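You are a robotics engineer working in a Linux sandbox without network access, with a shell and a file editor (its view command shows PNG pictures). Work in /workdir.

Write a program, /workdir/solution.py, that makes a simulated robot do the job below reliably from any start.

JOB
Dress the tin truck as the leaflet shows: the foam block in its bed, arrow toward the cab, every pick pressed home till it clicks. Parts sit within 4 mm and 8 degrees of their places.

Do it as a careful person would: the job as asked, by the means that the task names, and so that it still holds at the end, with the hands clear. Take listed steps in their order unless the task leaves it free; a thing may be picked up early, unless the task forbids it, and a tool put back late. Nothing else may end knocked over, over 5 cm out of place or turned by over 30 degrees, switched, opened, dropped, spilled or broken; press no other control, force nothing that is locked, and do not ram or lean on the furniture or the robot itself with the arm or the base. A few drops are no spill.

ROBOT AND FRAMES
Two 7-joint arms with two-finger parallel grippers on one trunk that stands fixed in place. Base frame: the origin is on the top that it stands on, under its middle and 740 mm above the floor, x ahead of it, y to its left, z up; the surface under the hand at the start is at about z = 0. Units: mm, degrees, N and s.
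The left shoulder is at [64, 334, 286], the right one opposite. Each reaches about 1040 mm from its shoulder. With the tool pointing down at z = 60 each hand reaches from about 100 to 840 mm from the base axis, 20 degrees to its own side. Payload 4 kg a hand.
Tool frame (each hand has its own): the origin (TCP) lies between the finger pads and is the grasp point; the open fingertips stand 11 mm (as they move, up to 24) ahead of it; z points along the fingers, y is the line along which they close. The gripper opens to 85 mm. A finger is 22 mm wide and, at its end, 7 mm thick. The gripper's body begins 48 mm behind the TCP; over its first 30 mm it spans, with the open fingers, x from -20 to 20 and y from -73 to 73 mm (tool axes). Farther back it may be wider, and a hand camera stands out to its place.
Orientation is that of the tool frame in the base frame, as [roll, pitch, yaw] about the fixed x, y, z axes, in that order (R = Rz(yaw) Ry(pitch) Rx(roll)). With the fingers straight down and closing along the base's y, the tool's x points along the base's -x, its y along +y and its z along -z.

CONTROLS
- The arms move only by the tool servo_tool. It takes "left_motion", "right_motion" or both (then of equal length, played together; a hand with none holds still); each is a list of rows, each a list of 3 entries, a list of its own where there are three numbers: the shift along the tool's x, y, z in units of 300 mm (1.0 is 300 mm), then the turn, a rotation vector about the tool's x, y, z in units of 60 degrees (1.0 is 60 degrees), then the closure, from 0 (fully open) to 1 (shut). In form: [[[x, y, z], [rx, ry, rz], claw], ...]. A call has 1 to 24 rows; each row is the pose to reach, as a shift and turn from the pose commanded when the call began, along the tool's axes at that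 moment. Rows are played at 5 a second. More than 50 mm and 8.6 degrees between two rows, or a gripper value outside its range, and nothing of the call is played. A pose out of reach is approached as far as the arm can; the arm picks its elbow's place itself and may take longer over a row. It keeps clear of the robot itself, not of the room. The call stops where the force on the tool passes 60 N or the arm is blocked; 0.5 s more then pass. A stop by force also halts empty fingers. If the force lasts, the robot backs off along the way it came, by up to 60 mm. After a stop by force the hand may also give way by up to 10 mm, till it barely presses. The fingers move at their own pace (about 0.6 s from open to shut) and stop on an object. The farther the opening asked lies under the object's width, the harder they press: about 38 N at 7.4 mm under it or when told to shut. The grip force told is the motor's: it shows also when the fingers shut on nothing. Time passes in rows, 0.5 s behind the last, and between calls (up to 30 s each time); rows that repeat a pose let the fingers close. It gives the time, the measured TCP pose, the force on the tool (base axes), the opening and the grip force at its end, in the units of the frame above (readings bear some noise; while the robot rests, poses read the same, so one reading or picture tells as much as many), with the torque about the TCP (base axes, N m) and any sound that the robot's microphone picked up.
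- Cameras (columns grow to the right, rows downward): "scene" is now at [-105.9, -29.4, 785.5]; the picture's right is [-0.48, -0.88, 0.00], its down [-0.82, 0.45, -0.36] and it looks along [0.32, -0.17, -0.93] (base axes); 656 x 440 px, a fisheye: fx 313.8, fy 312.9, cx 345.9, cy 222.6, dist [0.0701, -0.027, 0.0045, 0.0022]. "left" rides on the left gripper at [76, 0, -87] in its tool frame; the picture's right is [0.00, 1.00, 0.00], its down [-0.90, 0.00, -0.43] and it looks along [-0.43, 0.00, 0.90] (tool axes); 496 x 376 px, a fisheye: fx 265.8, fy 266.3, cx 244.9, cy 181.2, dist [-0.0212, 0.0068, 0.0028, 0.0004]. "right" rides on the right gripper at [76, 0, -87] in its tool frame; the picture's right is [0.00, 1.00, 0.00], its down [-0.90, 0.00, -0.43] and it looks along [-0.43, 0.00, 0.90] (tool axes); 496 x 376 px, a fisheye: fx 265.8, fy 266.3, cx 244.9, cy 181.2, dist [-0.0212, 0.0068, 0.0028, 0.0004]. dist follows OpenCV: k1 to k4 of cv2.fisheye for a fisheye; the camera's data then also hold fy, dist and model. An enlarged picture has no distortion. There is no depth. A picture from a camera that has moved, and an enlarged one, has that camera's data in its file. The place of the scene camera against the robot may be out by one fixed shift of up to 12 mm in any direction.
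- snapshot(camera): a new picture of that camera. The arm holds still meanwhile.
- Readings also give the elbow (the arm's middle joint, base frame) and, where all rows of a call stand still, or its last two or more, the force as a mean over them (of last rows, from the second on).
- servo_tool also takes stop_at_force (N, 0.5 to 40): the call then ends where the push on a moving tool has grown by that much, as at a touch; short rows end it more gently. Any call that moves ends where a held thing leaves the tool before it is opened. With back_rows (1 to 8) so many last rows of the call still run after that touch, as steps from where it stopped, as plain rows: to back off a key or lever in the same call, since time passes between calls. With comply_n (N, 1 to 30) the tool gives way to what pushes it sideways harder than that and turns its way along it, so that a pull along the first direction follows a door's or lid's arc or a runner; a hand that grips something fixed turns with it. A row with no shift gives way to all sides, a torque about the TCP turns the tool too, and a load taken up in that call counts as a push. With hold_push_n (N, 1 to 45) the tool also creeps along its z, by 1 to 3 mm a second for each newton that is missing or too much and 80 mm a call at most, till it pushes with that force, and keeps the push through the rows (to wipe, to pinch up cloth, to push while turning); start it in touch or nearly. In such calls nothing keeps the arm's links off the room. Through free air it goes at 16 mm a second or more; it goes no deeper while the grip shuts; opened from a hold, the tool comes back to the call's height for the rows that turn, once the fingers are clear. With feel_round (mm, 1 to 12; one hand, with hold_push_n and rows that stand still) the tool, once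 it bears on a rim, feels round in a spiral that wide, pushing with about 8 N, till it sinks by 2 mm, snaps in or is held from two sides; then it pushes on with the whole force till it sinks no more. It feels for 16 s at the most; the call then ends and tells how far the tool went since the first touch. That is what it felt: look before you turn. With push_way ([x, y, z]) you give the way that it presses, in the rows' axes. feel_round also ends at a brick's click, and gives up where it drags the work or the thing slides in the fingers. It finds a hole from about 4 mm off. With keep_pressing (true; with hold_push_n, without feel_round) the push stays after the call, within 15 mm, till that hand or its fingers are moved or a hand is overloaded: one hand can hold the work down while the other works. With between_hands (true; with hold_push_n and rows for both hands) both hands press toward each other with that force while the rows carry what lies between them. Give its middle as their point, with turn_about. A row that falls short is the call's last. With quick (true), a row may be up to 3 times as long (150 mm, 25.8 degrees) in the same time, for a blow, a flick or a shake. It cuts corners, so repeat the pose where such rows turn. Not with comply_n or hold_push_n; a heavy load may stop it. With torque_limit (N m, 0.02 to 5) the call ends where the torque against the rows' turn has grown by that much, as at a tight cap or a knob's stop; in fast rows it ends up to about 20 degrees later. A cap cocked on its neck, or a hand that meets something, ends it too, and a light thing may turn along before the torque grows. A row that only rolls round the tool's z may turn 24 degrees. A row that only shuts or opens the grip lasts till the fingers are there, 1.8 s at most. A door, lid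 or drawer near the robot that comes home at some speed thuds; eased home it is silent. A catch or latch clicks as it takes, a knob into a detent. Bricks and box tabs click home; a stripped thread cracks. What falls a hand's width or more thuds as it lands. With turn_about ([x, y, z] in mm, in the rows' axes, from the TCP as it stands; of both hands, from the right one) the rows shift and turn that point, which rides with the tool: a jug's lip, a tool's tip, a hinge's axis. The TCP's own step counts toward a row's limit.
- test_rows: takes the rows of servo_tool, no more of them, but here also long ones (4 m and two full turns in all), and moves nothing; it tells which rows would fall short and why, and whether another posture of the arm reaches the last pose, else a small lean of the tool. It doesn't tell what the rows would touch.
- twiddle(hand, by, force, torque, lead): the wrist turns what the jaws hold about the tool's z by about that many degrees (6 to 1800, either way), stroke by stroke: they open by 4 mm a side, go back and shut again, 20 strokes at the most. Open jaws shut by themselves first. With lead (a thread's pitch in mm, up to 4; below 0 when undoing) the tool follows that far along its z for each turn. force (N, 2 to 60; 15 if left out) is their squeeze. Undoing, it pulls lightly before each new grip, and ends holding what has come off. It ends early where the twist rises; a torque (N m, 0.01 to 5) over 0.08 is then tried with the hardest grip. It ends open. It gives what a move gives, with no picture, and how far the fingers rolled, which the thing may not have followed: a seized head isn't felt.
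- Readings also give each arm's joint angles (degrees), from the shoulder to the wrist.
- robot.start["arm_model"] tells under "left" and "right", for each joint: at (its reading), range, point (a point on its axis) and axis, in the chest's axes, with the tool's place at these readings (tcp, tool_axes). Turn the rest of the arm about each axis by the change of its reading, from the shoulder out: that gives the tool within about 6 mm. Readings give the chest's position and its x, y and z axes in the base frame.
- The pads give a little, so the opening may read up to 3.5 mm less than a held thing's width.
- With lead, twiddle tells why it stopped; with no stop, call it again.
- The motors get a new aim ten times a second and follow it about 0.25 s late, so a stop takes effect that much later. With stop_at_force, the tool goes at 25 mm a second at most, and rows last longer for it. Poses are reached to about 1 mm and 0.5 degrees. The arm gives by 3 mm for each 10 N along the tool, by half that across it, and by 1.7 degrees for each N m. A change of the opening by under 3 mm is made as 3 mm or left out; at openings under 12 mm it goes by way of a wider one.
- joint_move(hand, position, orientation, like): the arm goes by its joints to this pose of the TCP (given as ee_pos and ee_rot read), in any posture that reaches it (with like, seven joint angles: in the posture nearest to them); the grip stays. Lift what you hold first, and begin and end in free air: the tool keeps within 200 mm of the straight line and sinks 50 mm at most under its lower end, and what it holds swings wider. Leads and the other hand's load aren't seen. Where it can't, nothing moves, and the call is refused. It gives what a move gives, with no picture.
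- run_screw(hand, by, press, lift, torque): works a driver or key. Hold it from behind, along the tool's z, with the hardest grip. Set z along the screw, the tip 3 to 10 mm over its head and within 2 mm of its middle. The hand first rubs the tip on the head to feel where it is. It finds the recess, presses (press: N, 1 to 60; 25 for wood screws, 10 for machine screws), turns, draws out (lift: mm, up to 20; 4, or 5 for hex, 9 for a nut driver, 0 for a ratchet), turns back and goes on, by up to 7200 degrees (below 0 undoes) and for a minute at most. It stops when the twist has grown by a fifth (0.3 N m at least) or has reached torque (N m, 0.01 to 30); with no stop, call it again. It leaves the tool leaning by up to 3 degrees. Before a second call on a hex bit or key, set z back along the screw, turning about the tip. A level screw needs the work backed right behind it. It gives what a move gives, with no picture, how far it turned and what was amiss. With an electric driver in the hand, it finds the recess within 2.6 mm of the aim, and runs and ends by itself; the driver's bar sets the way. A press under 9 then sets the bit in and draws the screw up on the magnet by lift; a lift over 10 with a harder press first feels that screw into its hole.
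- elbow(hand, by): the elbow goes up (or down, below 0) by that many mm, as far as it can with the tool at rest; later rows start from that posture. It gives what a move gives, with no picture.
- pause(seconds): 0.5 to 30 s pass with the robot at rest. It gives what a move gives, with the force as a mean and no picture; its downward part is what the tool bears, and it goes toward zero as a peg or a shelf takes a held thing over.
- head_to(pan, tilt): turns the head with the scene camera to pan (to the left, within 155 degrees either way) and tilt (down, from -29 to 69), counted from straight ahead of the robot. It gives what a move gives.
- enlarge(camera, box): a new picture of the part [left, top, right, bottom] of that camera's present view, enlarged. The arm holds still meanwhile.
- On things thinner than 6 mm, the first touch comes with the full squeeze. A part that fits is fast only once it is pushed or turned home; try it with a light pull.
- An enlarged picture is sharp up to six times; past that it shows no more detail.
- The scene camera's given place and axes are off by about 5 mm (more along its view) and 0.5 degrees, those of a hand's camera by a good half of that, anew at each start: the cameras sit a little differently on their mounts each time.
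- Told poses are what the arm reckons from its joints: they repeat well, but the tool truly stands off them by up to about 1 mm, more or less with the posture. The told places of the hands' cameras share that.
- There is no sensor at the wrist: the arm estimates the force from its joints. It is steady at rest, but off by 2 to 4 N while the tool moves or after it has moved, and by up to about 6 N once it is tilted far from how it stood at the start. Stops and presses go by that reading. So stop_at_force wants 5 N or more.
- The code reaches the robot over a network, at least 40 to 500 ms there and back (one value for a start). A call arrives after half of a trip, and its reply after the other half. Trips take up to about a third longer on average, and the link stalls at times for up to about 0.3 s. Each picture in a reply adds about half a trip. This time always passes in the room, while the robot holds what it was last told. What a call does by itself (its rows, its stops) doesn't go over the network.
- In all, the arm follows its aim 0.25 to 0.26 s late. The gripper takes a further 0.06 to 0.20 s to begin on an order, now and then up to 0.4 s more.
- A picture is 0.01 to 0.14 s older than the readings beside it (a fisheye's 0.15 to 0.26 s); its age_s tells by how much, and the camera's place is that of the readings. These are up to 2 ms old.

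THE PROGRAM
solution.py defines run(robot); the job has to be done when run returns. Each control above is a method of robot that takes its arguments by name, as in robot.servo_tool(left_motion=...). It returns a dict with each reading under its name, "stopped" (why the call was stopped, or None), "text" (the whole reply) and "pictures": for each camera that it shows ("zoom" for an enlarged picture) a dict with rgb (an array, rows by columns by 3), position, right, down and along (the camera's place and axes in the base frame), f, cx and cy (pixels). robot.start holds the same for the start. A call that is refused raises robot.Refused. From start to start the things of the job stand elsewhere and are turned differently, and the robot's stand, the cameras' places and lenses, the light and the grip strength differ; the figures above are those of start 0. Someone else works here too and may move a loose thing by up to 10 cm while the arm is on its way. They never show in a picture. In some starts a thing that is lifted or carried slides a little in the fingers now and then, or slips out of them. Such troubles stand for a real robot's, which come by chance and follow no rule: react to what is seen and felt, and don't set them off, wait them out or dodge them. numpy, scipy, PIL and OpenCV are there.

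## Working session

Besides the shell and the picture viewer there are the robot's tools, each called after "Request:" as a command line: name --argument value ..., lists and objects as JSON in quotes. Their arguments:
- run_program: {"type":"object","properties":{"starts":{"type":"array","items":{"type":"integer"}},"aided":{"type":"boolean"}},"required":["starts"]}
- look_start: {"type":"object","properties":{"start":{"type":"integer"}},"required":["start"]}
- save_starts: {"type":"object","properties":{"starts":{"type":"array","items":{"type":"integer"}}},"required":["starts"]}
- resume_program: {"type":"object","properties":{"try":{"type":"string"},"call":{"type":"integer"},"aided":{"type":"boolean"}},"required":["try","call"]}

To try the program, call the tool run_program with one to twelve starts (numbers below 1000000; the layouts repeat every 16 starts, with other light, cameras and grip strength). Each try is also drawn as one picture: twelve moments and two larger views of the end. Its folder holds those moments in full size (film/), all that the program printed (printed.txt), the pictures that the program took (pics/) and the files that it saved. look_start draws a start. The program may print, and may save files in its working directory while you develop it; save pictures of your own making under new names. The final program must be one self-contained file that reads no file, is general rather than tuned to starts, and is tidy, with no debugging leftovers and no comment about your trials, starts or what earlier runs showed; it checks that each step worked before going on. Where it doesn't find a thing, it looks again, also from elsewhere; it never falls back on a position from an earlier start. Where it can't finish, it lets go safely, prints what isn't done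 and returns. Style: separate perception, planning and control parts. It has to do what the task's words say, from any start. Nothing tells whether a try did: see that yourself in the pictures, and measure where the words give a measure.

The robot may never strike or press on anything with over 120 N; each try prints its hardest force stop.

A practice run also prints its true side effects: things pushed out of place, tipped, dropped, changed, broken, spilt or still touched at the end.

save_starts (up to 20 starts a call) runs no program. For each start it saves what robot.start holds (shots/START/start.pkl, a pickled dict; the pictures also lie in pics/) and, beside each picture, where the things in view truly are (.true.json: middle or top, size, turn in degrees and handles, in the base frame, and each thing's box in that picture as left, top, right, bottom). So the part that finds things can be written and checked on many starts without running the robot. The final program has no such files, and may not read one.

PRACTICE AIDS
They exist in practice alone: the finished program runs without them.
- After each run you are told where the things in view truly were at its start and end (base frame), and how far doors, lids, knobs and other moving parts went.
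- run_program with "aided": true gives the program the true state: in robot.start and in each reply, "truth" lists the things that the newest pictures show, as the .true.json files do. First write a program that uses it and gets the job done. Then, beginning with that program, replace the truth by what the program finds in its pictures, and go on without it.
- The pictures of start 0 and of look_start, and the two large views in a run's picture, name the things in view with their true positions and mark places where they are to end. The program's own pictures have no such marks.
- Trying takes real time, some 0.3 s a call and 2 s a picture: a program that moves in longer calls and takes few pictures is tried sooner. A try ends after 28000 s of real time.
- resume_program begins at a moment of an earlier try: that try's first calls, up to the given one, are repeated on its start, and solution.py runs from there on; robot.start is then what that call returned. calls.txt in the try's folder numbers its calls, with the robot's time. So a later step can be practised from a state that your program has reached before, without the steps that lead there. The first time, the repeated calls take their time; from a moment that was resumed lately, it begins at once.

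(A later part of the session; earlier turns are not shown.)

Request:
run_program --starts '[57,62,58,56]' --aided true

```text
start 57: the program ran to its end; ended at 301 s after 144 calls; force stops 0; side effects: none; picture: runs/023_start57/film.png
truly, at the start (base frame, mm): bare tin truck middle [345.0, -143.0, 124.0], turned 90.0 degrees; floral foam block middle [536.0, -540.0, 56.0], turned 160.0 degrees; orange blossom pick middle [585.0, -76.0, 23.0], turned 169.0 degrees; orange blossom pick middle [578.0, 129.0, 23.0], turned -118.0 degrees; purple blossom pick middle [244.0, -589.0, 23.0], turned -96.0 degrees; purple blossom pick middle [435.0, 203.0, 23.0], turned 116.0 degrees; yellow blossom pick middle [530.0, -398.0, 23.0], turned 107.0 degrees; short red leaf pick middle [476.0, -746.0, 6.0], turned -97.0 degrees; short red leaf pick middle [585.0, 27.0, 6.0], turned -159.0 degrees; tall green leaf pick middle [252.0, -163.0, 6.0], turned -35.0 degrees; tall green leaf pick middle [366.0, -373.0, 89.0], turned 16.0 degrees; pink pumpkin pick middle [295.0, -690.0, 27.0], turned 137.0 degrees; cream pumpkin pick middle [597.0, -167.0, 26.0], turned -51.0 degrees; black sign pick middle [313.0, -504.0, 69.0], turned 92.0 degrees; bare truck rear wheels middle [345.0, -285.0, 40.0], turned to 0.0 degrees (shut 0.0, open 360.0); bare truck front wheels middle [345.0, -10.0, 40.0], turned to 0.0 degrees (shut 0.0, open 360.0)
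truly, at the end (base frame, mm): bare tin truck middle [345.0, -130.0, 124.0], turned 90.0 degrees; floral foam block middle [535.0, -541.0, 56.0], turned 161.0 degrees; orange blossom pick middle [585.0, -76.0, 23.0], turned 169.0 degrees; orange blossom pick middle [578.0, 129.0, 23.0], turned -118.0 degrees; purple blossom pick middle [244.0, -589.0, 23.0], turned -96.0 degrees; purple blossom pick middle [435.0, 203.0, 23.0], turned 116.0 degrees; yellow blossom pick middle [530.0, -398.0, 23.0], turned 107.0 degrees; short red leaf pick middle [476.0, -746.0, 6.0], turned -97.0 degrees; short red leaf pick middle [585.0, 27.0, 6.0], turned -159.0 degrees; tall green leaf pick middle [252.0, -163.0, 6.0], turned -35.0 degrees; tall green leaf pick middle [274.0, 231.0, 6.0], turned -118.0 degrees; pink pumpkin pick middle [295.0, -690.0, 27.0], turned 137.0 degrees; cream pumpkin pick middle [597.0, -167.0, 26.0], turned -51.0 degrees; black sign pick middle [313.0, -504.0, 69.0], turned 92.0 degrees; truck leaflet middle [74.0, -643.0, 133.0], turned 92.0 degrees; square pick rack middle [350.0, -503.0, 17.0], turned 92.0 degrees
truly, parts that move: bare truck rear wheels turns from 0 (shut) to 360 (open) degrees: 0 at the start, 0 to 18.2 on the way, 18.2 at the end; bare truck front wheels turns from 0 (shut) to 360 (open) degrees: 0 at the start, 0 to 18.2 on the way, 18.2 at the end
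204 setback: no room for the right arm at its goal
239 setback: no room for the right arm at its goal
270 setback: no room for the right arm at its goal
299 setback: no room for the right arm at its goal
301 not done: the foam is not in the bed
301 not done: the orange blossom at (31, -45, 85) is not home
301 not done: the orange blossom at (-21, 45, 85) is not home
301 not done: the purple blossom at (-21, -45, 85) is not home
301 not done: the purple blossom at (31, 45, 85) is not home
301 not done: the yellow blossom at (-67, 0, 85) is not home
301 not done: the cream pumpkin at (-13, 0, 112) is not home
301 not done: the pink pumpkin at (51, 0, 112) is not home
301 not done: the red leaf at (-65, -43, 85) is not home
301 not done: the red leaf at (-65, 43, 85) is not home
301 not done: the green leaf at (70, -45, 85) is not home
301 not done: the green leaf at (70, 45, 85) is not home
301 not done: the sign at (18, 12, 112) is not home
home 0 t 301 cpu 62 mem 386 pics 52

start 62: the program ran to its end; ended at 1481 s after 669 calls; force stops 0; side effects: none; picture: runs/023_start62/film.png
truly, at the start (base frame, mm): bare tin truck middle [345.0, -143.0, 124.0], turned 90.0 degrees; floral foam block middle [518.0, -527.0, 56.0], turned -139.0 degrees; orange blossom pick middle [553.0, -363.0, 23.0], turned -8.0 degrees; orange blossom pick middle [515.0, 184.0, 23.0], turned 140.0 degrees; purple blossom pick middle [261.0, -701.0, 23.0], turned -95.0 degrees; purple blossom pick middle [593.0, -161.0, 23.0], turned 4.0 degrees; yellow blossom pick middle [587.0, -7.0, 23.0], turned -78.0 degrees; short red leaf pick middle [461.0, -82.0, 6.0], turned -176.0 degrees; tall green leaf pick middle [297.0, -475.0, 99.0], turned 14.0 degrees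; tall green leaf pick middle [217.0, -639.0, 6.0], turned -11.0 degrees; pink pumpkin pick middle [360.0, -696.0, 27.0], turned 3.0 degrees; cream pumpkin pick middle [589.0, -275.0, 26.0], turned 112.0 degrees; black sign pick middle [297.0, -550.0, 69.0], turned 90.0 degrees; bare truck front wheels middle [345.0, -10.0, 40.0], turned to -0.0 degrees (shut 0.0, open 360.0); bare truck rear wheels middle [345.0, -285.0, 40.0], turned to -0.0 degrees (shut 0.0, open 360.0); long pick rack middle [510.0, -100.0, 17.0], turned 90.0 degrees
truly, at the end (base frame, mm): bare tin truck middle [345.0, -132.0, 124.0], turned 90.0 degrees; floral foam block middle [344.0, -261.0, 102.0], turned 90.0 degrees; orange blossom pick middle [389.0, -231.0, 138.0], turned 120.0 degrees; orange blossom pick middle [299.0, -283.0, 138.0], turned -105.0 degrees; purple blossom pick middle [389.0, -283.0, 138.0], turned 149.0 degrees; purple blossom pick middle [299.0, -231.0, 138.0], turned -172.0 degrees; yellow blossom pick middle [344.0, -329.0, 138.0], turned 63.0 degrees; short red leaf pick middle [301.0, -327.0, 175.0], turned 90.0 degrees; short red leaf pick middle [387.0, -327.0, 175.0], turned 90.0 degrees; tall green leaf pick middle [299.0, -192.0, 196.0], turned 92.0 degrees; tall green leaf pick middle [389.0, -192.0, 196.0], turned 89.0 degrees; pink pumpkin pick middle [344.0, -211.0, 176.0], turned 134.0 degrees; cream pumpkin pick middle [344.0, -275.0, 173.0], turned 145.0 degrees; black sign pick middle [332.0, -244.0, 193.0], turned 91.0 degrees; square pick rack middle [327.0, -525.0, 17.0], turned 88.0 degrees; truck leaflet middle [46.0, -657.0, 133.0], turned 92.0 degrees
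truly, parts that move: bare truck front wheels turns from 0 (shut) to 360 (open) degrees: -0 at the start, -4.6 to 113.3 on the way, 15.7 at the end; bare truck rear wheels turns from 0 (shut) to 360 (open) degrees: -0 at the start, -4.6 to 113.3 on the way, 15.7 at the end
solution.py:1404: RuntimeWarning: Mean of empty slice.
  return (world.depth(eyes[:, None], unit(offsets)) < np.linalg.norm(offsets, axis=-1) - 3).mean(1)
  ret = um.true_divide(
1473 setback: no place to look from
home 12 t 1481 cpu 151 mem 391 pics 146

start 58: the program ran to its end; ended at 1620 s after 717 calls; force stops 0; side effects: none; picture: runs/023_start58/film.png
truly, at the start (base frame, mm): bare tin truck middle [345.0, -143.0, 124.0], turned 90.0 degrees; floral foam block middle [536.0, -519.0, 56.0], turned 103.0 degrees; orange blossom pick middle [622.0, -203.0, 23.0], turned -87.0 degrees; orange blossom pick middle [487.0, 202.0, 23.0], turned 99.0 degrees; purple blossom pick middle [189.0, -396.0, 23.0], turned -146.0 degrees; purple blossom pick middle [564.0, -165.0, 23.0], turned 87.0 degrees; yellow blossom pick middle [550.0, -366.0, 23.0], turned -35.0 degrees; short red leaf pick middle [198.0, -716.0, 6.0], turned 143.0 degrees; short red leaf pick middle [447.0, -94.0, 53.0], turned 36.0 degrees; tall green leaf pick middle [364.0, -745.0, 6.0], turned 50.0 degrees; tall green leaf pick middle [442.0, -693.0, 6.0], turned 115.0 degrees; pink pumpkin pick middle [357.0, -413.0, 33.0], turned 85.0 degrees; cream pumpkin pick middle [574.0, -28.0, 27.0], turned -39.0 degrees; black sign pick middle [297.0, -550.0, 69.0], turned 90.0 degrees; bare truck rear wheels middle [345.0, -285.0, 40.0], turned to 0.0 degrees (shut 0.0, open 360.0); bare truck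 front wheels middle [345.0, -10.0, 40.0], turned to 0.0 degrees (shut 0.0, open 360.0)
truly, at the end (base frame, mm): bare tin truck middle [345.0, -145.0, 124.0], turned 90.0 degrees; floral foam block middle [346.0, -274.0, 102.0], turned 90.0 degrees; orange blossom pick middle [301.0, -295.0, 138.0], turned -121.0 degrees; purple blossom pick middle [301.0, -243.0, 138.0], turned -113.0 degrees; purple blossom pick middle [391.0, -296.0, 138.0], turned -76.0 degrees; yellow blossom pick middle [346.0, -342.0, 138.0], turned -30.0 degrees; short red leaf pick middle [389.0, -340.0, 175.0], turned 90.0 degrees; short red leaf pick middle [303.0, -339.0, 175.0], turned -93.0 degrees; tall green leaf pick middle [302.0, -204.0, 196.0], turned -90.0 degrees; tall green leaf pick middle [392.0, -205.0, 196.0], turned 89.0 degrees; pink pumpkin pick middle [346.0, -224.0, 176.0], turned -38.0 degrees; cream pumpkin pick middle [346.0, -288.0, 173.0], turned 150.0 degrees; black sign pick middle [334.0, -257.0, 193.0], turned 89.0 degrees; square pick rack middle [335.0, -550.0, 17.0], turned 90.0 degrees; truck leaflet middle [55.0, -665.0, 133.0], turned 88.0 degrees
truly, parts that move: bare truck rear wheels turns from 0 (shut) to 360 (open) degrees: 0 at the start, -10.2 to 4.1 on the way, -3.2 at the end; bare truck front wheels turns from 0 (shut) to 360 (open) degrees: 0 at the start, -10.2 to 2.5 on the way, -3.2 at the end
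583 setback: the purple blossom has slipped out of the fingers
1359 setback: the hole was not in sight
1406 setback: the green leaf missed its hole
home 12 t 1619 cpu 129 mem 358 pics 148

start 56: the program ran to its end; ended at 1465 s after 708 calls; force stops 0; side effects: none; picture: runs/023_start56/film.png
truly, at the start (base frame, mm): bare tin truck middle [245.0, -143.0, 124.0], turned 90.0 degrees; floral foam block middle [440.0, -533.0, 56.0], turned 73.0 degrees; orange blossom pick middle [493.0, -333.0, 23.0], turned 95.0 degrees; orange blossom pick middle [251.0, 144.0, 23.0], turned 9.0 degrees; purple blossom pick middle [421.0, -356.0, 23.0], turned 25.0 degrees; purple blossom pick middle [504.0, -142.0, 23.0], turned -61.0 degrees; yellow blossom pick middle [507.0, -239.0, 23.0], turned -154.0 degrees; short red leaf pick middle [206.0, -398.0, 6.0], turned 58.0 degrees; short red leaf pick middle [375.0, -60.0, 32.0], turned -146.0 degrees; tall green leaf pick middle [162.0, -733.0, 6.0], turned -147.0 degrees; tall green leaf pick middle [320.0, -705.0, 6.0], turned 83.0 degrees; pink pumpkin pick middle [103.0, -534.0, 27.0], turned -136.0 degrees; cream pumpkin pick middle [410.0, -138.0, 49.0], turned 90.0 degrees; black sign pick middle [211.0, -541.0, 69.0], turned 82.0 degrees; long pick rack middle [410.0, -100.0, 17.0], turned 90.0 degrees; truck leaflet middle [-55.0, -633.0, 133.0], turned 91.0 degrees
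truly, at the end (base frame, mm): bare tin truck middle [264.0, -164.0, 124.0], turned 88.0 degrees; floral foam block middle [262.0, -292.0, 102.0], turned 88.0 degrees; orange blossom pick middle [308.0, -263.0, 138.0], turned -13.0 degrees; orange blossom pick middle [216.0, -312.0, 138.0], turned 118.0 degrees; purple blossom pick middle [306.0, -315.0, 138.0], turned 179.0 degrees; purple blossom pick middle [218.0, -260.0, 138.0], turned -144.0 degrees; yellow blossom pick middle [259.0, -360.0, 138.0], turned -62.0 degrees; short red leaf pick middle [302.0, -359.0, 175.0], turned -92.0 degrees; short red leaf pick middle [216.0, -356.0, 175.0], turned -93.0 degrees; tall green leaf pick middle [427.0, 250.0, 6.0], turned -174.0 degrees; tall green leaf pick middle [309.0, -224.0, 196.0], turned -92.0 degrees; pink pumpkin pick middle [263.0, -242.0, 176.0], turned -45.0 degrees; cream pumpkin pick middle [261.0, -306.0, 173.0], turned 53.0 degrees; black sign pick middle [449.0, -544.0, 18.0], turned -92.0 degrees; bare truck rear wheels middle [260.0, -306.0, 40.0], turned to -34.3 degrees (shut 0.0, open 360.0); square pick rack middle [248.0, -546.0, 17.0], turned 82.0 degrees
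truly, parts that move: bare truck front wheels turns from 0 (shut) to 360 (open) degrees: -0 at the start, -35.9 to 77.4 on the way, -32.7 at the end; bare truck rear wheels turns from 0 (shut) to 360 (open) degrees: -0 at the start, -36.2 to 77.8 on the way, -34.3 at the end
973 setback: the red leaf missed its hole
1296 setback: the green leaf missed its hole
1315 setback: the hole was not in sight
1324 setback: no place from which to see the pick in the hand
1325 setback: no place from which to see the pick in the hand
1332 setback: no place from which to see the pick in the hand
1333 setback: no place from which to see the pick in the hand
1335 setback: no place from which to see the pick in the hand
1398 setback: the hole was not in sight
1439 setback: the sign did not click
1458 setback: the hole was not in sight
1465 setback: the right arm did not get to its goal
^^
RuntimeError: dev: too many setbacks

home 10 t 1465 cpu 131 mem 350 pics 146
```

```bash
cd /workdir && cat dev/lg.sh; W=170 dev/lg.sh 57 . 110
```

```text
#!/bin/bash
# lg.sh START [from-regex] [n] : newest log of that start
f=$(ls -d /workdir/runs/*_start$1 | tail -1)/log.txt
if [ -z "$2" ]; then cat $f; else awk -v re="$2" -v n=${3:-60} '!s&&$0~re{s=1} s&&n-->0' $f; fi | cut -c1-${W:-230}
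   0.0 #0 p-1 look_round
   0.0 #0 p-1  survey
  18.1 #9 p3   joint_move left [ 26.   2.  -8.  87.  -6. 101. 145.] [ 34.   1.   0.  88.  -6. 101. 146.] None None
  29.3 #13 p5   joint_move right [-60.   4.   8.  85.   6.  82. -37.] [-67.   4.  -0.  85.   7.  82. -38.] None None
  41.8 #28 p15   joint_move right [ 21.   3. -13.  93.  27.  80. -63.] [ 27.   2.  -6.  93.  26.  79. -63.] None None
  48.8 #35 p19  = survey () cpu6
  48.8 #35 p19  calibrate right
  48.8 #35 p19   look_at_foam (right)
  59.5 #37 p20   = look_at_foam () 
  73.0 #43 p23   = calibrate ([[ 536.9 -540.5    0.2] z[  0   0 100] x[-94  33   0]],0.10) 
  73.0 #43 p23  search (orange blossom,orange blossom,purple blossom,purple blossom,yellow blossom,cream pumpkin,pink pumpkin,red leaf,red leaf,green leaf,green leaf,sign
  73.0 #43 p23   = find (<red leaf [ 476. -746.    2.] ax[-99  12  -4] s0.79 sp4.0 err[-0.4 -0.3 -3.8] dt0(t92) dyaw0>,<purple blossom [ 243. -588.   22.] ax[10 99 -2] s0
  73.0 #43 p23   look_aslant [ 349.5 -502.3   90. ] [-1. -0.  0.]
 106.3 #45 p24   = look_aslant  
 106.3 #45 p24   = find (<sign [ 312. -504.   69.] ax[  1  -1 100] s0.58 sp2.1 err[-1.   0.3  0.3] dt1(t0) dyaw1>) 
 106.3 #45 p24 load_foam
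 106.3 #45 p24  lay_aside <green leaf [ 365. -373.   91.] ax[-2 29 96] s0.49 sp3.5 err[-1.3  0.2  1.6] dt1(t16) dyaw-14>
 106.3 #45 p24   examine <green leaf [ 365. -373.   91.] ax[-2 29 96] s0.49 sp3.5 err[-1.3  0.2  1.6] dt1(t16) dyaw-14>
 119.8 #50 p26   = examine (<green leaf [ 366. -372.   90.] ax[-3 28 96] s0.71 sp1.0 err[0.  0.6 1. ] dt0(t16) dyaw2>,()) 
 119.8 #50 p26   take <green leaf [ 366. -372.   90.] ax[-3 28 96] s0.71 sp1.0 err[0.  0.6 1. ] dt0(t16) dyaw2> <right <face z136 lean15 bite9.0 op24> c1.8 dep[0. 0. 0.]>
 125.3 #51 p26      . r [ 301.2 -448.1  192.6] F [-2.8 -4.   2.3] gap 24.3 0.0  
 131.4 #53 p26    aim_again right <green leaf [ 366. -372.   90.] ax[-3 28 96] s0.71 sp1.0 err[0.  0.6 1. ] dt0(t16) dyaw2> <face z136 lean15 bite9.0 op24> ()
 131.4 #54 p27    = aim_again [[ 367.1 -346.8  171.1] z[-22 -35 -91] x[ 92  23 -31]] 
 133.4 #55 p27      . r [ 371.9 -338.8  193.7] F [ 0.4 -2.2 -2.1] gap 24.3 0.0  
 135.4 #56 p27      . r [ 367.2 -346.8  171.3] F [ 1.1 -0.6 -2.2] gap 24.3 0.0  
 136.8 #57 p27      . r [ 368.1 -346.5  173.5] F [ 2.  -1.2  3.2] gap 7.5 33.0  
 140.6 #58 p27      . r [ 367.6 -346.7  241.4] F [ 1.1 -1.9 -1. ] gap 7.5 32.7  
 140.6 #58 p27   put_down
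 154.2 #61 p27      . r [353.2 209.7  55.2] F [ 0.2 -0.2  1.6] gap 7.5 33.0  
 155.4 #62 p27      . r [352.9 209.9  55.3] F [ 0.1 -0.7  1.8] gap 18.3 0.0  
 157.2 #63 p27  look_at_bed right
 165.0 #68 p29   = fit_truck ([[ 343.6 -151.4    0. ] z[  0   0 100] x[ -1 100   0]],0.05) 
 179.0 #81 p37   = fit_truck ([[ 342.7 -130.     0. ] z[  0   0 100] x[ -1 100   0]],0.09) 
 179.0 #81 p37  look_at_foam (right)
 182.0 #83 p38  = look_at_foam () 
 182.0 #83 p38  take right
 184.0 #84 p38     . r [ 496.9 -580.7  234.6] F [-0.9 -1.7  1.5] gap 62.4 0.1  
 188.9 #86 p39   = foam_in_view [[ 537.1 -540.6   -0. ] z[  0   0 100] x[-94  33   0]] 
 192.4 #88 p39     . r [ 537.1 -541.3  111.3] F [ 1.3 -0.1  0.6] gap 62.4 0.0  
 194.3 #89 p39     . r [ 536.5 -541.4  112.7] F [0.5 0.  2.5] gap 24.3 16.6  
 195.9 #90 p39  = take [[ -0.    0.8 111.3] z[   0    0 -100] x[-100    0    0]] 
 195.9 #90 p39  lower right [[ -0.    0.8 111.3] z[   0    0 -100] x[-100    0    0]]
 195.9 #90 p39   park left
 197.7 #91 p39  !! lower no room for the right arm at its goal
 201.6 #93 p39    . r [ 536.4 -540.5  112.4] F [ 0.8 -1.4  1. ] gap 24.9 13.4 stopped in row 2 (right hand): FORCE 
 203.0 #94 p39    . r [ 536.3 -540.5  112.4] F [ 1.  -1.5 -0.4] gap 62.4 0.2  
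 204.2 #95 p39 !! load_foam no room for the right arm at its goal
 204.2 #95 p39 PRINT setback: no room for the right arm at its goal
 204.2 #95 p39 load_foam
 204.2 #95 p39  look_at_bed right
 215.4 #99 p41   = fit_truck ([[ 343.6 -130.8    0. ] z[  0   0 100] x[ -1 100   0]],0.14) 
 215.4 #99 p41  look_at_foam (right)
 218.9 #101 p42  = look_at_foam () 
 218.9 #101 p42  take right
 225.6 #103 p43   = foam_in_view [[ 535.9 -540.7    0.3] z[  0   0 100] x[-94  33   0]] 
 229.1 #105 p43     . r [ 536.  -540.5  112.6] F [ 2.3 -4.   1.2] gap 62.4 0.0  
 230.5 #106 p43     . r [ 536.3 -540.6  113.4] F [ 2.8 -3.3  2.7] gap 26.4 13.2  
 232.1 #107 p43  = take [[  0.1  -0.2 112.3] z[   0    0 -100] x[-100    0    0]] 
 232.1 #107 p43  lower right [[  0.1  -0.2 112.3] z[   0    0 -100] x[-100    0    0]]
 232.1 #107 p43   park left
 232.1 #107 p43  !! lower no room for the right arm at its goal
 236.0 #109 p43    . r [ 535.6 -540.3  113.5] F [-1.1 -2.6  0.5] gap 24.9 13.7 stopped in row 2 (right hand): FORCE 
 237.4 #110 p43    . r [ 534.9 -540.5  113.6] F [-0.5 -2.5  0. ] gap 62.4 0.1  
 238.6 #111 p43 !! load_foam no room for the right arm at its goal
 238.6 #111 p43 PRINT setback: no room for the right arm at its goal
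 238.6 #111 p43 load_foam
 238.6 #111 p43  look_at_bed right
 246.7 #115 p45   = fit_truck ([[ 343.5 -130.6    0. ] z[  0   0 100] x[ -1 100   0]],0.12) 
 246.7 #115 p45  look_at_foam (right)
 250.2 #117 p46  = look_at_foam () 
 250.2 #117 p46  take right
 256.7 #119 p47   = foam_in_view [[ 535.4 -540.6    0.2] z[  0   0 100] x[-95  33   0]] 
 260.2 #121 p47     . r [ 535.3 -540.4  112. ] F [-0.5 -3.4  1.9] gap 62.4 0.0  
 262.2 #122 p47     . r [ 535.4 -540.1  112.9] F [-0.7 -3.3  4.2] gap 24.9 14.4  
 263.8 #123 p47  = take [[  0.3   0.  111.8] z[   0    0 -100] x[-100   -1    0]] 
 263.8 #123 p47  lower right [[  0.3   0.  111.8] z[   0    0 -100] x[-100   -1    0]]
 263.8 #123 p47   park left
 263.8 #123 p47  !! lower no room for the right arm at its goal
 267.7 #125 p47    . r [ 536.2 -541.7  112.7] F [ 0.6 -2.7  2.6] gap 24.9 13.6 stopped in row 2 (right hand): FORCE 
 268.9 #126 p47    . r [ 535.1 -541.3  112.8] F [ 1.1 -3.1  1.7] gap 62.4 0.0  
 270.1 #127 p47 !! load_foam no room for the right arm at its goal
 270.1 #127 p47 PRINT setback: no room for the right arm at its goal
 270.1 #127 p47 load_foam
 270.1 #127 p47  look_at_bed right
 277.2 #131 p49   = fit_truck ([[ 344.  -130.7    0. ] z[  0   0 100] x[ -1 100   0]],0.11) 
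 277.2 #131 p49  look_at_foam (right)
 280.6 #133 p50  = look_at_foam () 
 280.6 #133 p50  take right
 285.1 #135 p51   = foam_in_view [[ 535.7 -541.3    0.3] z[  0   0 100] x[-95  32   0]] 
 288.7 #137 p51     . r [ 535.8 -541.4  112.5] F [ 0.  -3.6  2.1] gap 62.4 0.0  
 290.8 #138 p51     . r [ 536.1 -541.4  113.5] F [-0.1 -3.1  3.5] gap 24.3 13.0  
 292.4 #139 p51  = take [[  0.    0.1 112.2] z[   0    0 -100] x[-100    1    0]] 
 292.4 #139 p51  lower right [[  0.    0.1 112.2] z[   0    0 -100] x[-100    1    0]]
 292.4 #139 p51   park left
 292.4 #139 p51  !! lower no room for the right arm at its goal
 296.3 #141 p51    . r [ 536.4 -541.8  113.3] F [-0.3 -1.8  1.4] gap 24.9 13.8 stopped in row 2 (right hand): FORCE 
 297.5 #142 p51    . r [ 536.4 -541.8  113.3] F [-0.3 -1.9  0.9] gap 62.4 0.0  
 298.7 #143 p51 !! load_foam no room for the right arm at its goal
 298.7 #143 p51 PRINT setback: no room for the right arm at its goal
 298.7 #143 p51 park right
 301.2 #144 p51 park left
 301.2 #144 p51 park right
 301.2 #144 p51 PRINT not done: the foam is not in the bed
 301.2 #144 p51 PRINT not done: the orange blossom at (31, -45, 85) is not home
 301.2 #144 p51 PRINT not done: the orange blossom at (-21, 45, 85) is not home
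 301.2 #144 p51 PRINT not done: the purple blossom at (-21, -45, 85) is not home
 301.2 #144 p51 PRINT not done: the purple blossom at (31, 45, 85) is not home
 301.2 #144 p51 PRINT not done: the yellow blossom at (-67, 0, 85) is not home
 301.2 #144 p51 PRINT not done: the cream pumpkin at (-13, 0, 112) is not home
 301.2 #144 p51 PRINT not done: the pink pumpkin at (51, 0, 112) is not home
```

```bash
cd /workdir && cat src/72_foam.py src/80_job.py src/62_moves.py
```

```text
# =============================================================================
# The job: the foam block
# =============================================================================

RIDGE_GRIPS = np.array([shift(112 * Z) @ turn(Z, roll) @ turn(Y, lean) @ turn(X, 180)
                        for roll in (0, 180) for lean in (0, -12, 12)])
RIDGE_WIDTH, RIDGE_OPENING, RIDGE_SQUEEZE = 38, 62, 22
OVER_BED = np.array([-25.0, 0, 105])
FOAM_BALLS = np.vstack([grid(np.linspace(-66, 66, 7), np.linspace(-38.5, 38.5, 4), [15, 42, 70], [15]),
                        grid(np.linspace(-24, 66, 5), [0], [95], [18])])


class Loader:
    """Puts the foam into the truck's bed."""

    def __init__(self, arms, scene, pilot, lookout):
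        self.arms, self.scene, self.pilot, self.lookout = arms, scene, pilot, lookout

    def in_bed(self):
        distance, angle = apart(self.scene.frames["foam"], self.scene.bed())
        return distance < 4 and angle < 4

    def in_the_way(self):
        """The loose picks that the foam would touch on its way down into the bed."""
        way = place_balls(self.scene.bed() @ shift([OVER_BED, 100 * Z, 50 * Z]), FOAM_BALLS).reshape(-1, 4)
        return [pick for pick in self.scene.loose if pick.head[2] > 80 and ball_room(pick.balls, way) < 8]

    def choose_grip(self, hand):
        world, start = self.scene.world().without("foam"), self.arms.joints(hand)
        ends = np.array([self.scene.frames["foam"], self.scene.bed()])
        tools = shift(np.outer([0, 60, 130], Z)) @ (ends @ RIDGE_GRIPS[:, None])[:, :, None]
        good, joints = reachable(world, hand, tools)
        room = world.room(place_balls(tools, hand_balls(RIDGE_OPENING))).min((1, 2))
        costs = (effort(start, joints[:, 0, 2]) + effort(joints[:, 0, 2], joints[:, 1, 2]) + np.maximum(0, 15 - room)
                 + 0.3 * angle_between(RIDGE_GRIPS[:, :3, 2], -Z) + posture_cost(joints).max((1, 2))
                 + np.where(good.all((1, 2)) & (room > 1), 0, np.inf))
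        if not np.isfinite(costs.min()):
            raise NoWay("no way to carry the foam")
        return RIDGE_GRIPS[costs.argmin()]

    def foam_in_view(self, hand, foam, reach):
        """The foam's frame as the hand's camera sees it from near by, or None."""
        width = min(1.0, self.arms.gap(hand) / RIDGE_WIDTH)
        picture = self.arms.close_up(hand, place(squashed(foam, width), HOLES), 20)
        rings = find_rings(picture, squashed(foam, width), reach)
        if len(rings) < 4:
            return None
        foam, miss = fit_foam(picture, rings, foam, (20, 20, 5, 2, 10, 5), width)
        return foam if miss < 0.8 else None

    def take(self, hand):
        """Lift the foam by its ridge; gives the tool's pose in the foam's frame."""
        arms, grip = self.arms, self.choose_grip(hand)
        arms.set_gap(hand, RIDGE_OPENING)
        self.pilot.go(hand, self.scene.frames["foam"] @ grip @ shift(-70 * Z))
        foam = self.foam_in_view(hand, self.scene.frames["foam"], 10)
        if foam is None:
            raise Setback("the foam is not where it was seen")
        if arms.slide(hand, foam @ grip @ shift(-40 * Z)) or arms.slide(hand, foam @ grip, stop_at_force=12):
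            arms.slide(hand, foam @ grip @ shift(-70 * Z))
            raise Setback("the hand met something over the foam")
        grip = inverse(foam) @ arms.tool(hand)
        if not RIDGE_SQUEEZE + 1 < arms.set_gap(hand, RIDGE_SQUEEZE) < RIDGE_WIDTH + 3:
            self.let_go(hand)
            raise Setback("the fingers missed the foam's ridge")
        del self.scene.frames["foam"]
        arms.load[hand] = place_balls(inverse(grip), FOAM_BALLS)
        arms.slide(hand, shift(50 * Z) @ arms.tool(hand), row_mm=12)
        return grip

    def let_go(self, hand):
        self.arms.set_gap(hand, RIDGE_OPENING)
        self.arms.load[hand] = np.zeros((0, 4))
        self.arms.slide(hand, shift(70 * Z) @ self.arms.tool(hand))

    def measure_grip(self, hand, grip):
        tool = self.arms.tool(hand)
        foam = self.foam_in_view(hand, tool @ inverse(grip), 12) if self.arms.gap(hand) > RIDGE_SQUEEZE + 1 else None
        if foam is None:
            raise Setback("the foam has slipped")
        return inverse(foam) @ tool

    def lower(self, hand, grip):
        """Lower the foam into the bed, feeling for the rim."""
        arms, bed = self.arms, self.scene.bed()
        self.pilot.go(hand, bed @ shift(OVER_BED) @ grip)
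        for aside in (0 * X, -2 * X, 2 * X, -3 * Y, 3 * Y):
            grip = self.measure_grip(hand, grip)
            arms.slide(hand, bed @ shift(aside - 4 * X + 100 * Z) @ grip, bed @ shift(aside + 88 * Z) @ grip, row_mm=10)
            if not arms.slide(hand, bed @ shift(aside + 66 * Z) @ grip, row_mm=2, stop_at_force=7):
                arms.slide(hand, bed @ shift(8 * Z) @ grip, row_mm=5, stop_at_force=12)
                arms.slide(hand, bed @ shift(-3 * Z) @ grip, row_mm=2, stop_at_force=7)
                if (arms.tool(hand) @ inverse(grip))[2, 3] < bed[2, 3] + 12:
                    return
            arms.slide(hand, bed @ shift(aside + 100 * Z) @ grip, row_mm=10)
        raise Setback("the foam does not go into the bed")

    def load(self, hand):
        """One go at it. If that fails, the foam is set down where it was taken."""
        origin = self.scene.frames["foam"]
        grip = self.take(hand)
        try:
            self.lower(hand, grip)
        except Setback:
            if self.arms.gap(hand) > RIDGE_SQUEEZE + 1:
                self.pilot.go(hand, shift(50 * Z) @ origin @ grip)
                self.arms.slide(hand, shift(-3 * Z) @ origin @ grip, stop_at_force=7)
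            raise
        finally:
            self.scene.frames["foam"] = self.arms.tool(hand) @ inverse(grip)
            self.let_go(hand)
# =============================================================================
# The job
# =============================================================================

def attempt(step, tries):
    """Do a step, again after each setback; tells whether it worked in the end."""
    for _ in range(tries):
        try:
            step()
            return True
        except (Setback, ValueError, LookupError, ArithmeticError) as setback:    # or a reckoning that came to nothing
            print("setback:", setback)
    return False


class Job:
    def __init__(self, robot):
        self.arms, self.scene = Arms(robot), Scene()
        self.pilot = Pilot(self.arms, self.scene)
        self.lookout = Lookout(self.arms, self.scene, self.pilot)
        self.loader = Loader(self.arms, self.scene, self.pilot, self.lookout)
        self.shifter = Shifter(self.arms, self.scene, self.pilot, self.lookout)
        self.planter = Planter(self.arms, self.scene, self.pilot, self.lookout, self.shifter)
        self.carrier = None    # the hand that carries the foam

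    def look_round(self):
        pictures = self.lookout.survey()
        foam = self.scene.frames["foam"]
        self.carrier = min(HANDS, key=lambda hand: np.linalg.norm(SHOULDER[hand] - foam[:3, 3]))
        self.lookout.calibrate(self.carrier)
        foam = self.scene.frames["foam"]
        self.scene.read_survey(pictures)
        self.scene.frames["foam"] = foam
        self.lookout.search(self.scene.missing(), pictures)

    def load_foam(self):
        if self.planter.handler.hand is not None:
            self.planter.handler.put_down()
        for pick in self.loader.in_the_way():
            self.planter.lay_aside(pick)
        self.lookout.look_at_bed(self.carrier)
        self.lookout.look_at_foam([self.carrier])
        if not self.loader.in_bed():
            self.loader.load(self.carrier)
            self.lookout.look_at_foam([self.carrier])
        if not self.loader.in_bed():
            raise Setback("the foam does not sit right in the bed")
        self.scene.loaded = True

    def plant(self, index):
        kind = LEAFLET[index][0]
        try:
            self.planter.plant(index)
        except Lost as loss:
            attempt(self.lookout.look_at_foam, 1)
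            self.lookout.search(self.scene.missing(), near=loss.spot)
            raise
        self.scene.home[index] = kind

    def plant_all(self):
        """Go through the leaflet, and once more through the holes that stayed empty."""
        for tries in (7, 4):
            for index in self.scene.free_holes():
                self.planter.begin()
                attempt(functools.partial(self.plant, index), tries)

    def clear_away(self):
        if self.planter.handler.hand is not None:
            attempt(self.planter.handler.put_down, 3)
        if self.scene.loaded:
            attempt(self.shifter.roll_back, 3)
        attempt(self.pilot.park_both, 2)

    def report(self):
        if not self.scene.loaded:
            print("not done: the foam is not in the bed")
        for index in self.scene.free_holes():
            print(f"not done: the {LEAFLET[index][0].name} at {LEAFLET[index][1]} is not home")

    def do(self):
        if attempt(self.look_round, 2) and attempt(self.load_foam, 4):
            attempt(functools.partial(self.lookout.calibrate, OTHER[self.carrier]), 4)
            self.plant_all()
        self.clear_away()
        self.report()


def run(robot):
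    Job(robot).do()
class Pilot:
    """Moves the two arms through the scene, out of each other's way."""

    def __init__(self, arms, scene):
        self.arms, self.scene = arms, scene
        self.used = []    # poses that were tried for the present step; another try should differ

    def world(self, hand):
        """What a hand must keep clear of, the other arm included."""
        return self.scene.world().plus(other=self.arms.body(OTHER[hand]))

    def choose(self, hand, tools, costs, world=None, **options):
        world = self.scene.world() if world is None else world
        costs = costs + staleness(hand, tools, self.used)
        return best_pose(world, hand, self.arms.joints(hand), tools, costs, self.arms.balls(hand), **options)

    def park(self, hand):
        joints = self.arms.joints(hand)
        if np.abs(joints - PARKING[hand])[:6].max() > 3:
            parked = np.append(PARKING[hand][:6], np.clip(joints[6], -160, 160))
            self.arms.travel(self.world(hand), hand, forward(hand, parked)[0])

    def park_both(self):
        with contextlib.suppress(NoWay):
            self.park("right")
        self.park("left")
        self.park("right")

    def sweep(self, hand, tools):
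        """The arm, the gripper and its load at some tool poses, as balls."""
        links = arm_balls(hand, posture(hand, tools))[1]
        return np.concatenate([links, place_balls(tools, self.arms.balls(hand))], 1).reshape(-1, 4)

    def crowds(self, hand, tools):
        return ball_room(self.sweep(hand, tools), self.arms.body(OTHER[hand])) < 40

    def go(self, hand, goal, later=()):
        """Bring a hand to a pose; the other arm is parked if it is in the way there or at the `later` poses."""
        self.used.append((hand, goal))
        if not self.crowds(hand, np.array([goal, *later])):
            with contextlib.suppress(NoWay):
                return self.arms.travel(self.world(hand), hand, goal)
        try:
            self.park(OTHER[hand])
        except NoWay:
            self.park(hand)
            self.park(OTHER[hand])
        self.arms.travel(self.world(hand), hand, goal)

    def face(self, spot, eyes, costs, hands=HANDS):
        """Bring the camera that can do it best to one of the eyes, looking at `spot`; tells its hand."""
        tools, costs = looking_poses(spot, eyes), np.reshape(costs, (len(eyes), -1))
        for _ in range(3):
            choices = {hand: self.choose(hand, tools, costs, spot=spot) for hand in hands}
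            choices = [(cost + 7 * self.crowds(hand, goal[None]), hand, goal)
                       for hand, (goal, cost) in choices.items() if goal is not None]
            if not choices:
                break
            _, hand, goal = min(choices, key=lambda choice: choice[0])
            try:
                self.go(hand, goal)
            except NoWay:
                costs = np.where(apart(tools, goal)[1] < 45, np.inf, costs)
                continue
            if ball_room(sight_balls(self.arms.eye(hand), spot), self.arms.body(OTHER[hand])) < 0:
                self.park(OTHER[hand])
            return hand
        raise NoWay("no place to look from")
```

```bash
cd /workdir && cat src/50_world.py src/60_control.py; grep -n "PARKING" src/*
```

```text
# =============================================================================
# Planning: obstacles and routes
# =============================================================================

class World:
    """What the arms must keep clear of: the table, the wall, and named groups of boxes and balls."""

    def __init__(self, boxes=(), balls=()):
        self.boxes, self.balls = dict(boxes), dict(balls)    # name: (frame, boxes) and name: balls

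    def without(self, *names):
        return World(*({name: item for name, item in group.items() if name not in names}
                       for group in (self.boxes, self.balls)))

    def split(self):
        """The world without its loose picks, and the loose picks alone."""
        loose = {name: balls for name, balls in self.balls.items() if name.startswith("loose")}
        return self.without(*loose), World(balls=loose)

    def plus(self, **balls):
        return World(self.boxes, {**self.balls, **balls})

    def gaps(self, balls, enough=60.0, table=True):
        """Each ball's distance to the nearest obstacle, up to `enough`."""
        flat = balls.reshape(-1, 4).astype(np.float32)
        points, radius = flat[:, :3], flat[:, 3]
        gap = np.minimum(WALL_Y - points[:, 1], radius + enough)
        if table:
            gap = np.minimum(gap, points[:, 2])
        reach = (radius + enough) ** 2
        for frame, boxes in self.boxes.values():
            local = place(inverse(frame), points).astype(np.float32)
            near = np.flatnonzero(outside_box(local, boxes[:, 0::2].min(0), boxes[:, 1::2].max(0)) < reach)
            for box in boxes:
                gap[near] = np.minimum(gap[near], box_distance(local[near], box[0::2], box[1::2]))
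        for group in self.balls.values():
            low, high = (group[:, :3] - group[:, 3:]).min(0), (group[:, :3] + group[:, 3:]).max(0)
            near = np.flatnonzero(outside_box(points, low, high) < reach)
            for part in np.array_split(near, len(near) // 8000 + 1):
                gap[part] = np.minimum(gap[part], (cdist(points[part], group[:, :3]) - group[:, 3]).min(1))
        return (gap - radius).reshape(balls.shape[:-1])

    def room(self, balls, enough=60.0, table=True):
        return self.gaps(balls, enough, table).min(-1)

    def headroom(self, balls):
        """How far the lowest of the balls is above the table or the rack under it."""
        floor = np.zeros(balls.shape[:-1])
        for frame, (box,) in (self.boxes[name] for name in RACKS if name in self.boxes):
            floor[(np.abs(place(inverse(frame), balls[..., :3])[..., :2]) < box[[1, 3]]).all(-1)] = box[5] + 1
        return (balls[..., 2] - balls[..., 3] - floor).min(-1)

    def depth(self, origins, rays):
        """How far rays run before they meet a box or a ball."""
        origins = np.broadcast_to(origins, rays.shape)
        depth = np.full(rays.shape[:-1], np.inf)
        for frame, boxes in self.boxes.values():
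            start, along = place(inverse(frame), origins)[..., None, :], (rays @ frame[:3, :3])[..., None, :] + 1e-9
            low, high = (boxes[:, 0::2] - start) / along, (boxes[:, 1::2] - start) / along
            enter, leave = np.minimum(low, high).max(-1), np.maximum(low, high).min(-1)
            depth = np.minimum(depth, np.where((enter < leave) & (enter > 0), enter, np.inf).min(-1))
        for balls in self.balls.values():
            depth = np.minimum(depth, ball_depth(balls, origins, rays))
        return depth


def ball_depth(balls, origins, rays):
    """How far rays run before they meet a ball; balls round a ray's origin don't count."""
    centres = balls[:, :3]
    along = rays @ centres.T - (origins * rays).sum(-1, keepdims=True)
    outside = ((centres ** 2).sum(1) - balls[:, 3] ** 2 - 2 * origins @ centres.T
               + (origins * origins).sum(-1, keepdims=True))
    meets = (along > 0) & (outside > 0) & (along ** 2 > outside)
    return np.where(meets, along - np.sqrt(np.abs(along ** 2 - outside)), np.inf).min(-1)


def outside_box(points, low, high):
    """Squared distance of points from a box."""
    over = points - np.clip(points, low.astype(points.dtype), high.astype(points.dtype))
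    return np.einsum("ij,ij->i", over, over)


def box_distance(points, low, high):
    over = np.maximum(low - points, points - high)
    return np.linalg.norm(np.maximum(over, 0), axis=1) + np.minimum(over.max(1), 0)


def ball_room(some, others):
    """Distance between two sets of balls, for stacks of them."""
    a, b = some[..., :3], others[..., :3]
    square = (a * a).sum(-1)[..., :, None] + (b * b).sum(-1)[..., None, :] - 2 * a @ np.swapaxes(b, -1, -2)
    return (np.sqrt(np.maximum(square, 0)) - some[..., :, None, 3] - others[..., None, :, 3]).min((-1, -2))


def link_room(world, hand, joints):
    """Room round the arm's links, and between the gripper and the arms."""
    tool, links = arm_balls(hand, joints)
    bulk = place_balls(tool, HAND_BULK)
    return np.min([world.without(hand + " column").room(links), WALL_Y - ELBOW_BULK - links[..., 5, 1],
                   ball_room(bulk, links[..., :5, :]) + 10, ball_room(links[..., 9:, :], column_balls(hand)) + 10,
                   ball_room(np.concatenate([links, bulk], -2), parked_upper_arm(OTHER[hand])) - 10], 0)


def reachable(world, hand, tools, joint_margin=4.0, link_margin=15.0):
    """Which tool poses the arm can take, and its joint angles there."""
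    joints = posture(hand, tools)
    wrist = tools[..., :3, 3] - HAND_LENGTH * tools[..., :3, 2] - SHOULDER[hand]
    good = np.array((joint_room(joints) > joint_margin) & (np.hypot(wrist[..., 0], wrist[..., 1]) > 90))
    good[good] = link_room(world, hand, joints[good]) > link_margin
    return good, joints


def effort(start, joints):
    """Roughly the seconds that it takes from one posture to another."""
    change = np.abs(joints - start)
    return (change.max(-1) + 0.3 * change.sum(-1)) / 60


def posture_cost(joints):
    return 0.1 * np.maximum(0, 20 - joint_room(joints)) + 0.05 * np.maximum(0, np.abs(joints[..., 0]) - 85)


def waypoints(hand, start, goal):
    """Postures by which a detour may lead: over and behind its ends, and scattered round the straight way."""
    ends = np.array([start, goal])
    tools = forward(hand, ends)[0]
    near = posture(hand, np.array([shift(rise * Z) @ tools @ shift(-back * Z)
                                   for rise in (0, 70, 150, 240) for back in (0, 60)][1:]))
    random = np.random.default_rng(0)
    shares = np.clip(random.uniform(-0.15, 1.15, (900, 7)), 0, 1)
    far = start + (goal - start) * shares + random.normal(size=shares.shape) * DETOUR_SPREAD
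    joints = np.vstack([*near, far])
    return joints[joint_room(joints) > 3]


def plan_route(world, hand, start, goal, balls, margin=30.0):
    """The corners of a free way between two postures; `balls` are the gripper and its load."""
    def has_room(joints):
        wanted = np.minimum(first + 0.5 * np.abs(joints - start).max(1), last + 0.5 * np.abs(joints - goal).max(1))
        return room(joints) >= np.minimum(margin, wanted - 3)

    def room(joints):
        tools = forward(hand, joints)[0]
        return np.minimum(world.room(place_balls(tools, balls), margin + 1), link_room(world, hand, joints))

    def leg(a, b, step):
        return np.linspace(nodes[a], nodes[b], int(np.abs(nodes[a] - nodes[b]).max() / step) + 2)

    @functools.lru_cache(maxsize=None)
    def is_free(a, b):
        joints = leg(a, b, 2.5)
        return all(has_room(joints[k::4]).all() for k in (1, 3, 0, 2) if k < len(joints))

    nodes = np.array([start, goal])
    first, last = room(nodes)
    if last < 0:
        raise NoWay(f"no room for the {hand} arm at its goal")
    if not is_free(0, 1):
        vias = waypoints(hand, start, goal)
        nodes = np.vstack([nodes, vias[has_room(vias)][:160]])
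    lengths = effort(nodes[:, None], nodes) + 0.5
    for _ in range(700):
        onward, legs, node = dijkstra(lengths, indices=1, return_predecessors=True)[1], [], 0
        while onward[node] >= 0:
            legs.append((node, onward[node]))
            node = onward[node]
        blocked = next((ends for ends in legs if not is_free(*ends)), None)
        if not legs:
            break
        if blocked is None:
            return nodes[[end for _, end in legs]]
        lengths[blocked] = lengths[blocked[::-1]] = np.inf
    raise NoWay(f"no free way for the {hand} arm")
# =============================================================================
# Control: the arms, the grippers and the cameras
# =============================================================================

class Arms:
    """Moves the robot and keeps its latest readings."""

    ROW_MM, ROW_DEGREES, ROWS_PER_CALL = 46.0, 8.0, 20

    def __init__(self, robot):
        self.robot, self.reading, self.sounds = robot, dict(robot.start), []
        self.claw = {hand: 0.0 for hand in HANDS}
        self.load = {hand: np.zeros((0, 4)) for hand in HANDS}    # what each hand carries, as balls
        self.cameras = {hand: Camera(hand) for hand in HANDS}
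        self.lenses = {hand: Picture(robot.start["pictures"][hand], self.cameras[hand], None) for hand in HANDS}
        self.mounts = {hand: inverse(self.tool(hand)) @ self.lenses[hand].told for hand in HANDS}

    def call(self, control, **arguments):
        try:
            reply = getattr(self.robot, control)(**arguments)
        except self.robot.Refused as refusal:
            raise NoWay(f"{control} was refused: {refusal}") from refusal
        self.reading.update(reply)
        if reply.get("heard"):
            self.sounds.append(str(reply["heard"]))
        return reply

    def has_heard(self, sound):
        return any(sound in heard for heard in self.sounds)

    def tool(self, hand):
        rotation = Rotation.from_euler("xyz", self.reading[hand + "_ee_rot"], degrees=True)
        return pose(rotation.as_matrix(), self.reading[hand + "_ee_pos"])

    def joints(self, hand):
        return np.array(self.reading[hand + "_joint angles"], float)

    def postures(self):
        return {hand: self.joints(hand) for hand in HANDS}

    def gap(self, hand):
        return float(self.reading[hand + "_finger_gap"])

    def force(self, hand):
        return np.array(self.reading[hand + "_wrist_force"], float)

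    def balls(self, hand):
        """The gripper and its load, in the tool frame."""
        return np.vstack([hand_balls(round(self.gap(hand))), self.load[hand]])

    def body(self, hand, loaded=True):
        """The arm and its gripper, in the base frame."""
        gripper = self.balls(hand) if loaded else hand_balls(round(self.gap(hand)))
        return np.vstack([arm_balls(hand, self.joints(hand))[1], place_balls(self.tool(hand), gripper)])

    def eye(self, hand):
        return (self.tool(hand) @ self.mounts[hand])[:3, 3]

    def play(self, hand, tools, **options):
        """One row for each tool pose. Tells whether the call was stopped."""
        steps = inverse(self.tool(hand)) @ np.asarray(tools)
        turns = Rotation.from_matrix(steps[:, :3, :3]).as_rotvec(degrees=True)
        rows = [[(step[:3, 3] / 300).tolist(), (vector / 60).tolist(), self.claw[hand]]
                for step, vector in zip(steps, turns)]
        return bool(self.call("servo_tool", **{hand + "_motion": rows}, **options)["stopped"])

    def follow(self, hand, way, row_mm=ROW_MM, **options):
        """Follow closely spaced tool poses. Tells whether the move was stopped."""
        distance, angle = apart(way[:-1], way[1:])
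        progress = np.append(0, np.cumsum(np.maximum(distance / row_mm, angle / self.ROW_DEGREES)))
        marks = np.linspace(0, progress[-1], int(progress[-1] * 1.08) + 2)[1:]
        rows = way[np.minimum(np.searchsorted(progress, marks), len(way) - 1)]
        rows[-1] = way[-1]
        for part in np.array_split(rows, -(-len(rows) // self.ROWS_PER_CALL)):
            if self.play(hand, part, **options):
                return True
            distance, angle = apart(self.tool(hand), part[-1])
            if distance > 12 or angle > 4:
                return True
        return False

    def slide(self, hand, *goals, row_mm=30.0, **options):
        """Go in straight lines through the poses. Tells whether the move was stopped."""
        corners = [self.tool(hand), *goals]
        way = np.vstack([between(a, b, np.linspace(0, 1, 400)) for a, b in zip(corners, corners[1:])])
        return self.follow(hand, way, row_mm, **options)

    def swing(self, hand, joints, tool=None, splits=3):
        """Move the joints evenly to a posture; in shorter legs if the robot refuses the whole."""
        goal = forward(hand, joints)[0] if tool is None else tool
        angles = Rotation.from_matrix(goal[:3, :3]).as_euler("xyz", degrees=True)
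        try:
            reply = self.call("joint_move", hand=hand, position=goal[:3, 3].tolist(), orientation=angles.tolist(),
                              like=joints.tolist())
        except NoWay:
            if not splits:
                raise
            self.swing(hand, (self.joints(hand) + joints) / 2, None, splits - 1)
            return self.swing(hand, joints, tool, splits - 1)
        if reply["stopped"] or np.abs(self.joints(hand) - joints).max() > 25:
            raise NoWay(f"the {hand} arm did not get to its goal")

    def travel(self, world, hand, goal):
        """Go to a tool pose by a free way."""
        *corners, last = plan_route(world, hand, self.joints(hand), posture(hand, goal), self.balls(hand))
        for corner in corners:
            self.swing(hand, corner)
        self.swing(hand, last, goal)

    def set_gap(self, hand, gap):
        """Drive the fingers to a gap; tells the gap at which they stop."""
        claw = float(np.clip(1 - gap / FULL_GAP, 0, 1))
        if claw != self.claw[hand]:
            self.claw[hand] = claw
            self.play(hand, [self.tool(hand)] * 2)
        return self.gap(hand)

    def picture(self, hand, box=None):
        """A picture from a hand's camera, or an enlarged part of it."""
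        if box is None:
            data = self.call("snapshot", camera=hand)["pictures"][hand]
        else:
            data = self.call("enlarge", camera=hand, box=[int(round(edge)) for edge in box])["pictures"]["zoom"]
        return Picture(data, self.cameras[hand], np.vstack([self.body(side, loaded=False) for side in HANDS]))

    def close_up(self, hand, points, margin):
        """An enlarged picture of some points and a margin round them."""
        lens = self.lenses[hand]
        corners = np.reshape(points, (-1, 1, 3)) + margin * np.vstack([np.eye(3), -np.eye(3)])
        pixels = np.clip(lens.project(corners.reshape(-1, 3), self.tool(hand) @ self.mounts[hand]), 0, lens.size)
        half = np.clip(np.ptp(pixels, axis=0).max(), 60, lens.size.min()) / 2
        middle = np.clip((pixels.min(0) + pixels.max(0)) / 2, half, lens.size - half)
        return self.picture(hand, [*(middle - half), *(middle + half)])
src/20_robot.py:19:PARKING = {"left": np.array([8, 10, 0, 75, 0, 90, 0.0]), "right": np.array([-55, 25, 0, 60, 0, 95, 0.0])}
src/20_robot.py:91:    return chain(SHOULDER[hand], forward(hand, PARKING[hand])[1], 60, 8)
src/62_moves.py:19:        if np.abs(joints - PARKING[hand])[:6].max() > 3:
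src/62_moves.py:20:            parked = np.append(PARKING[hand][:6], np.clip(joints[6], -160, 160))
```

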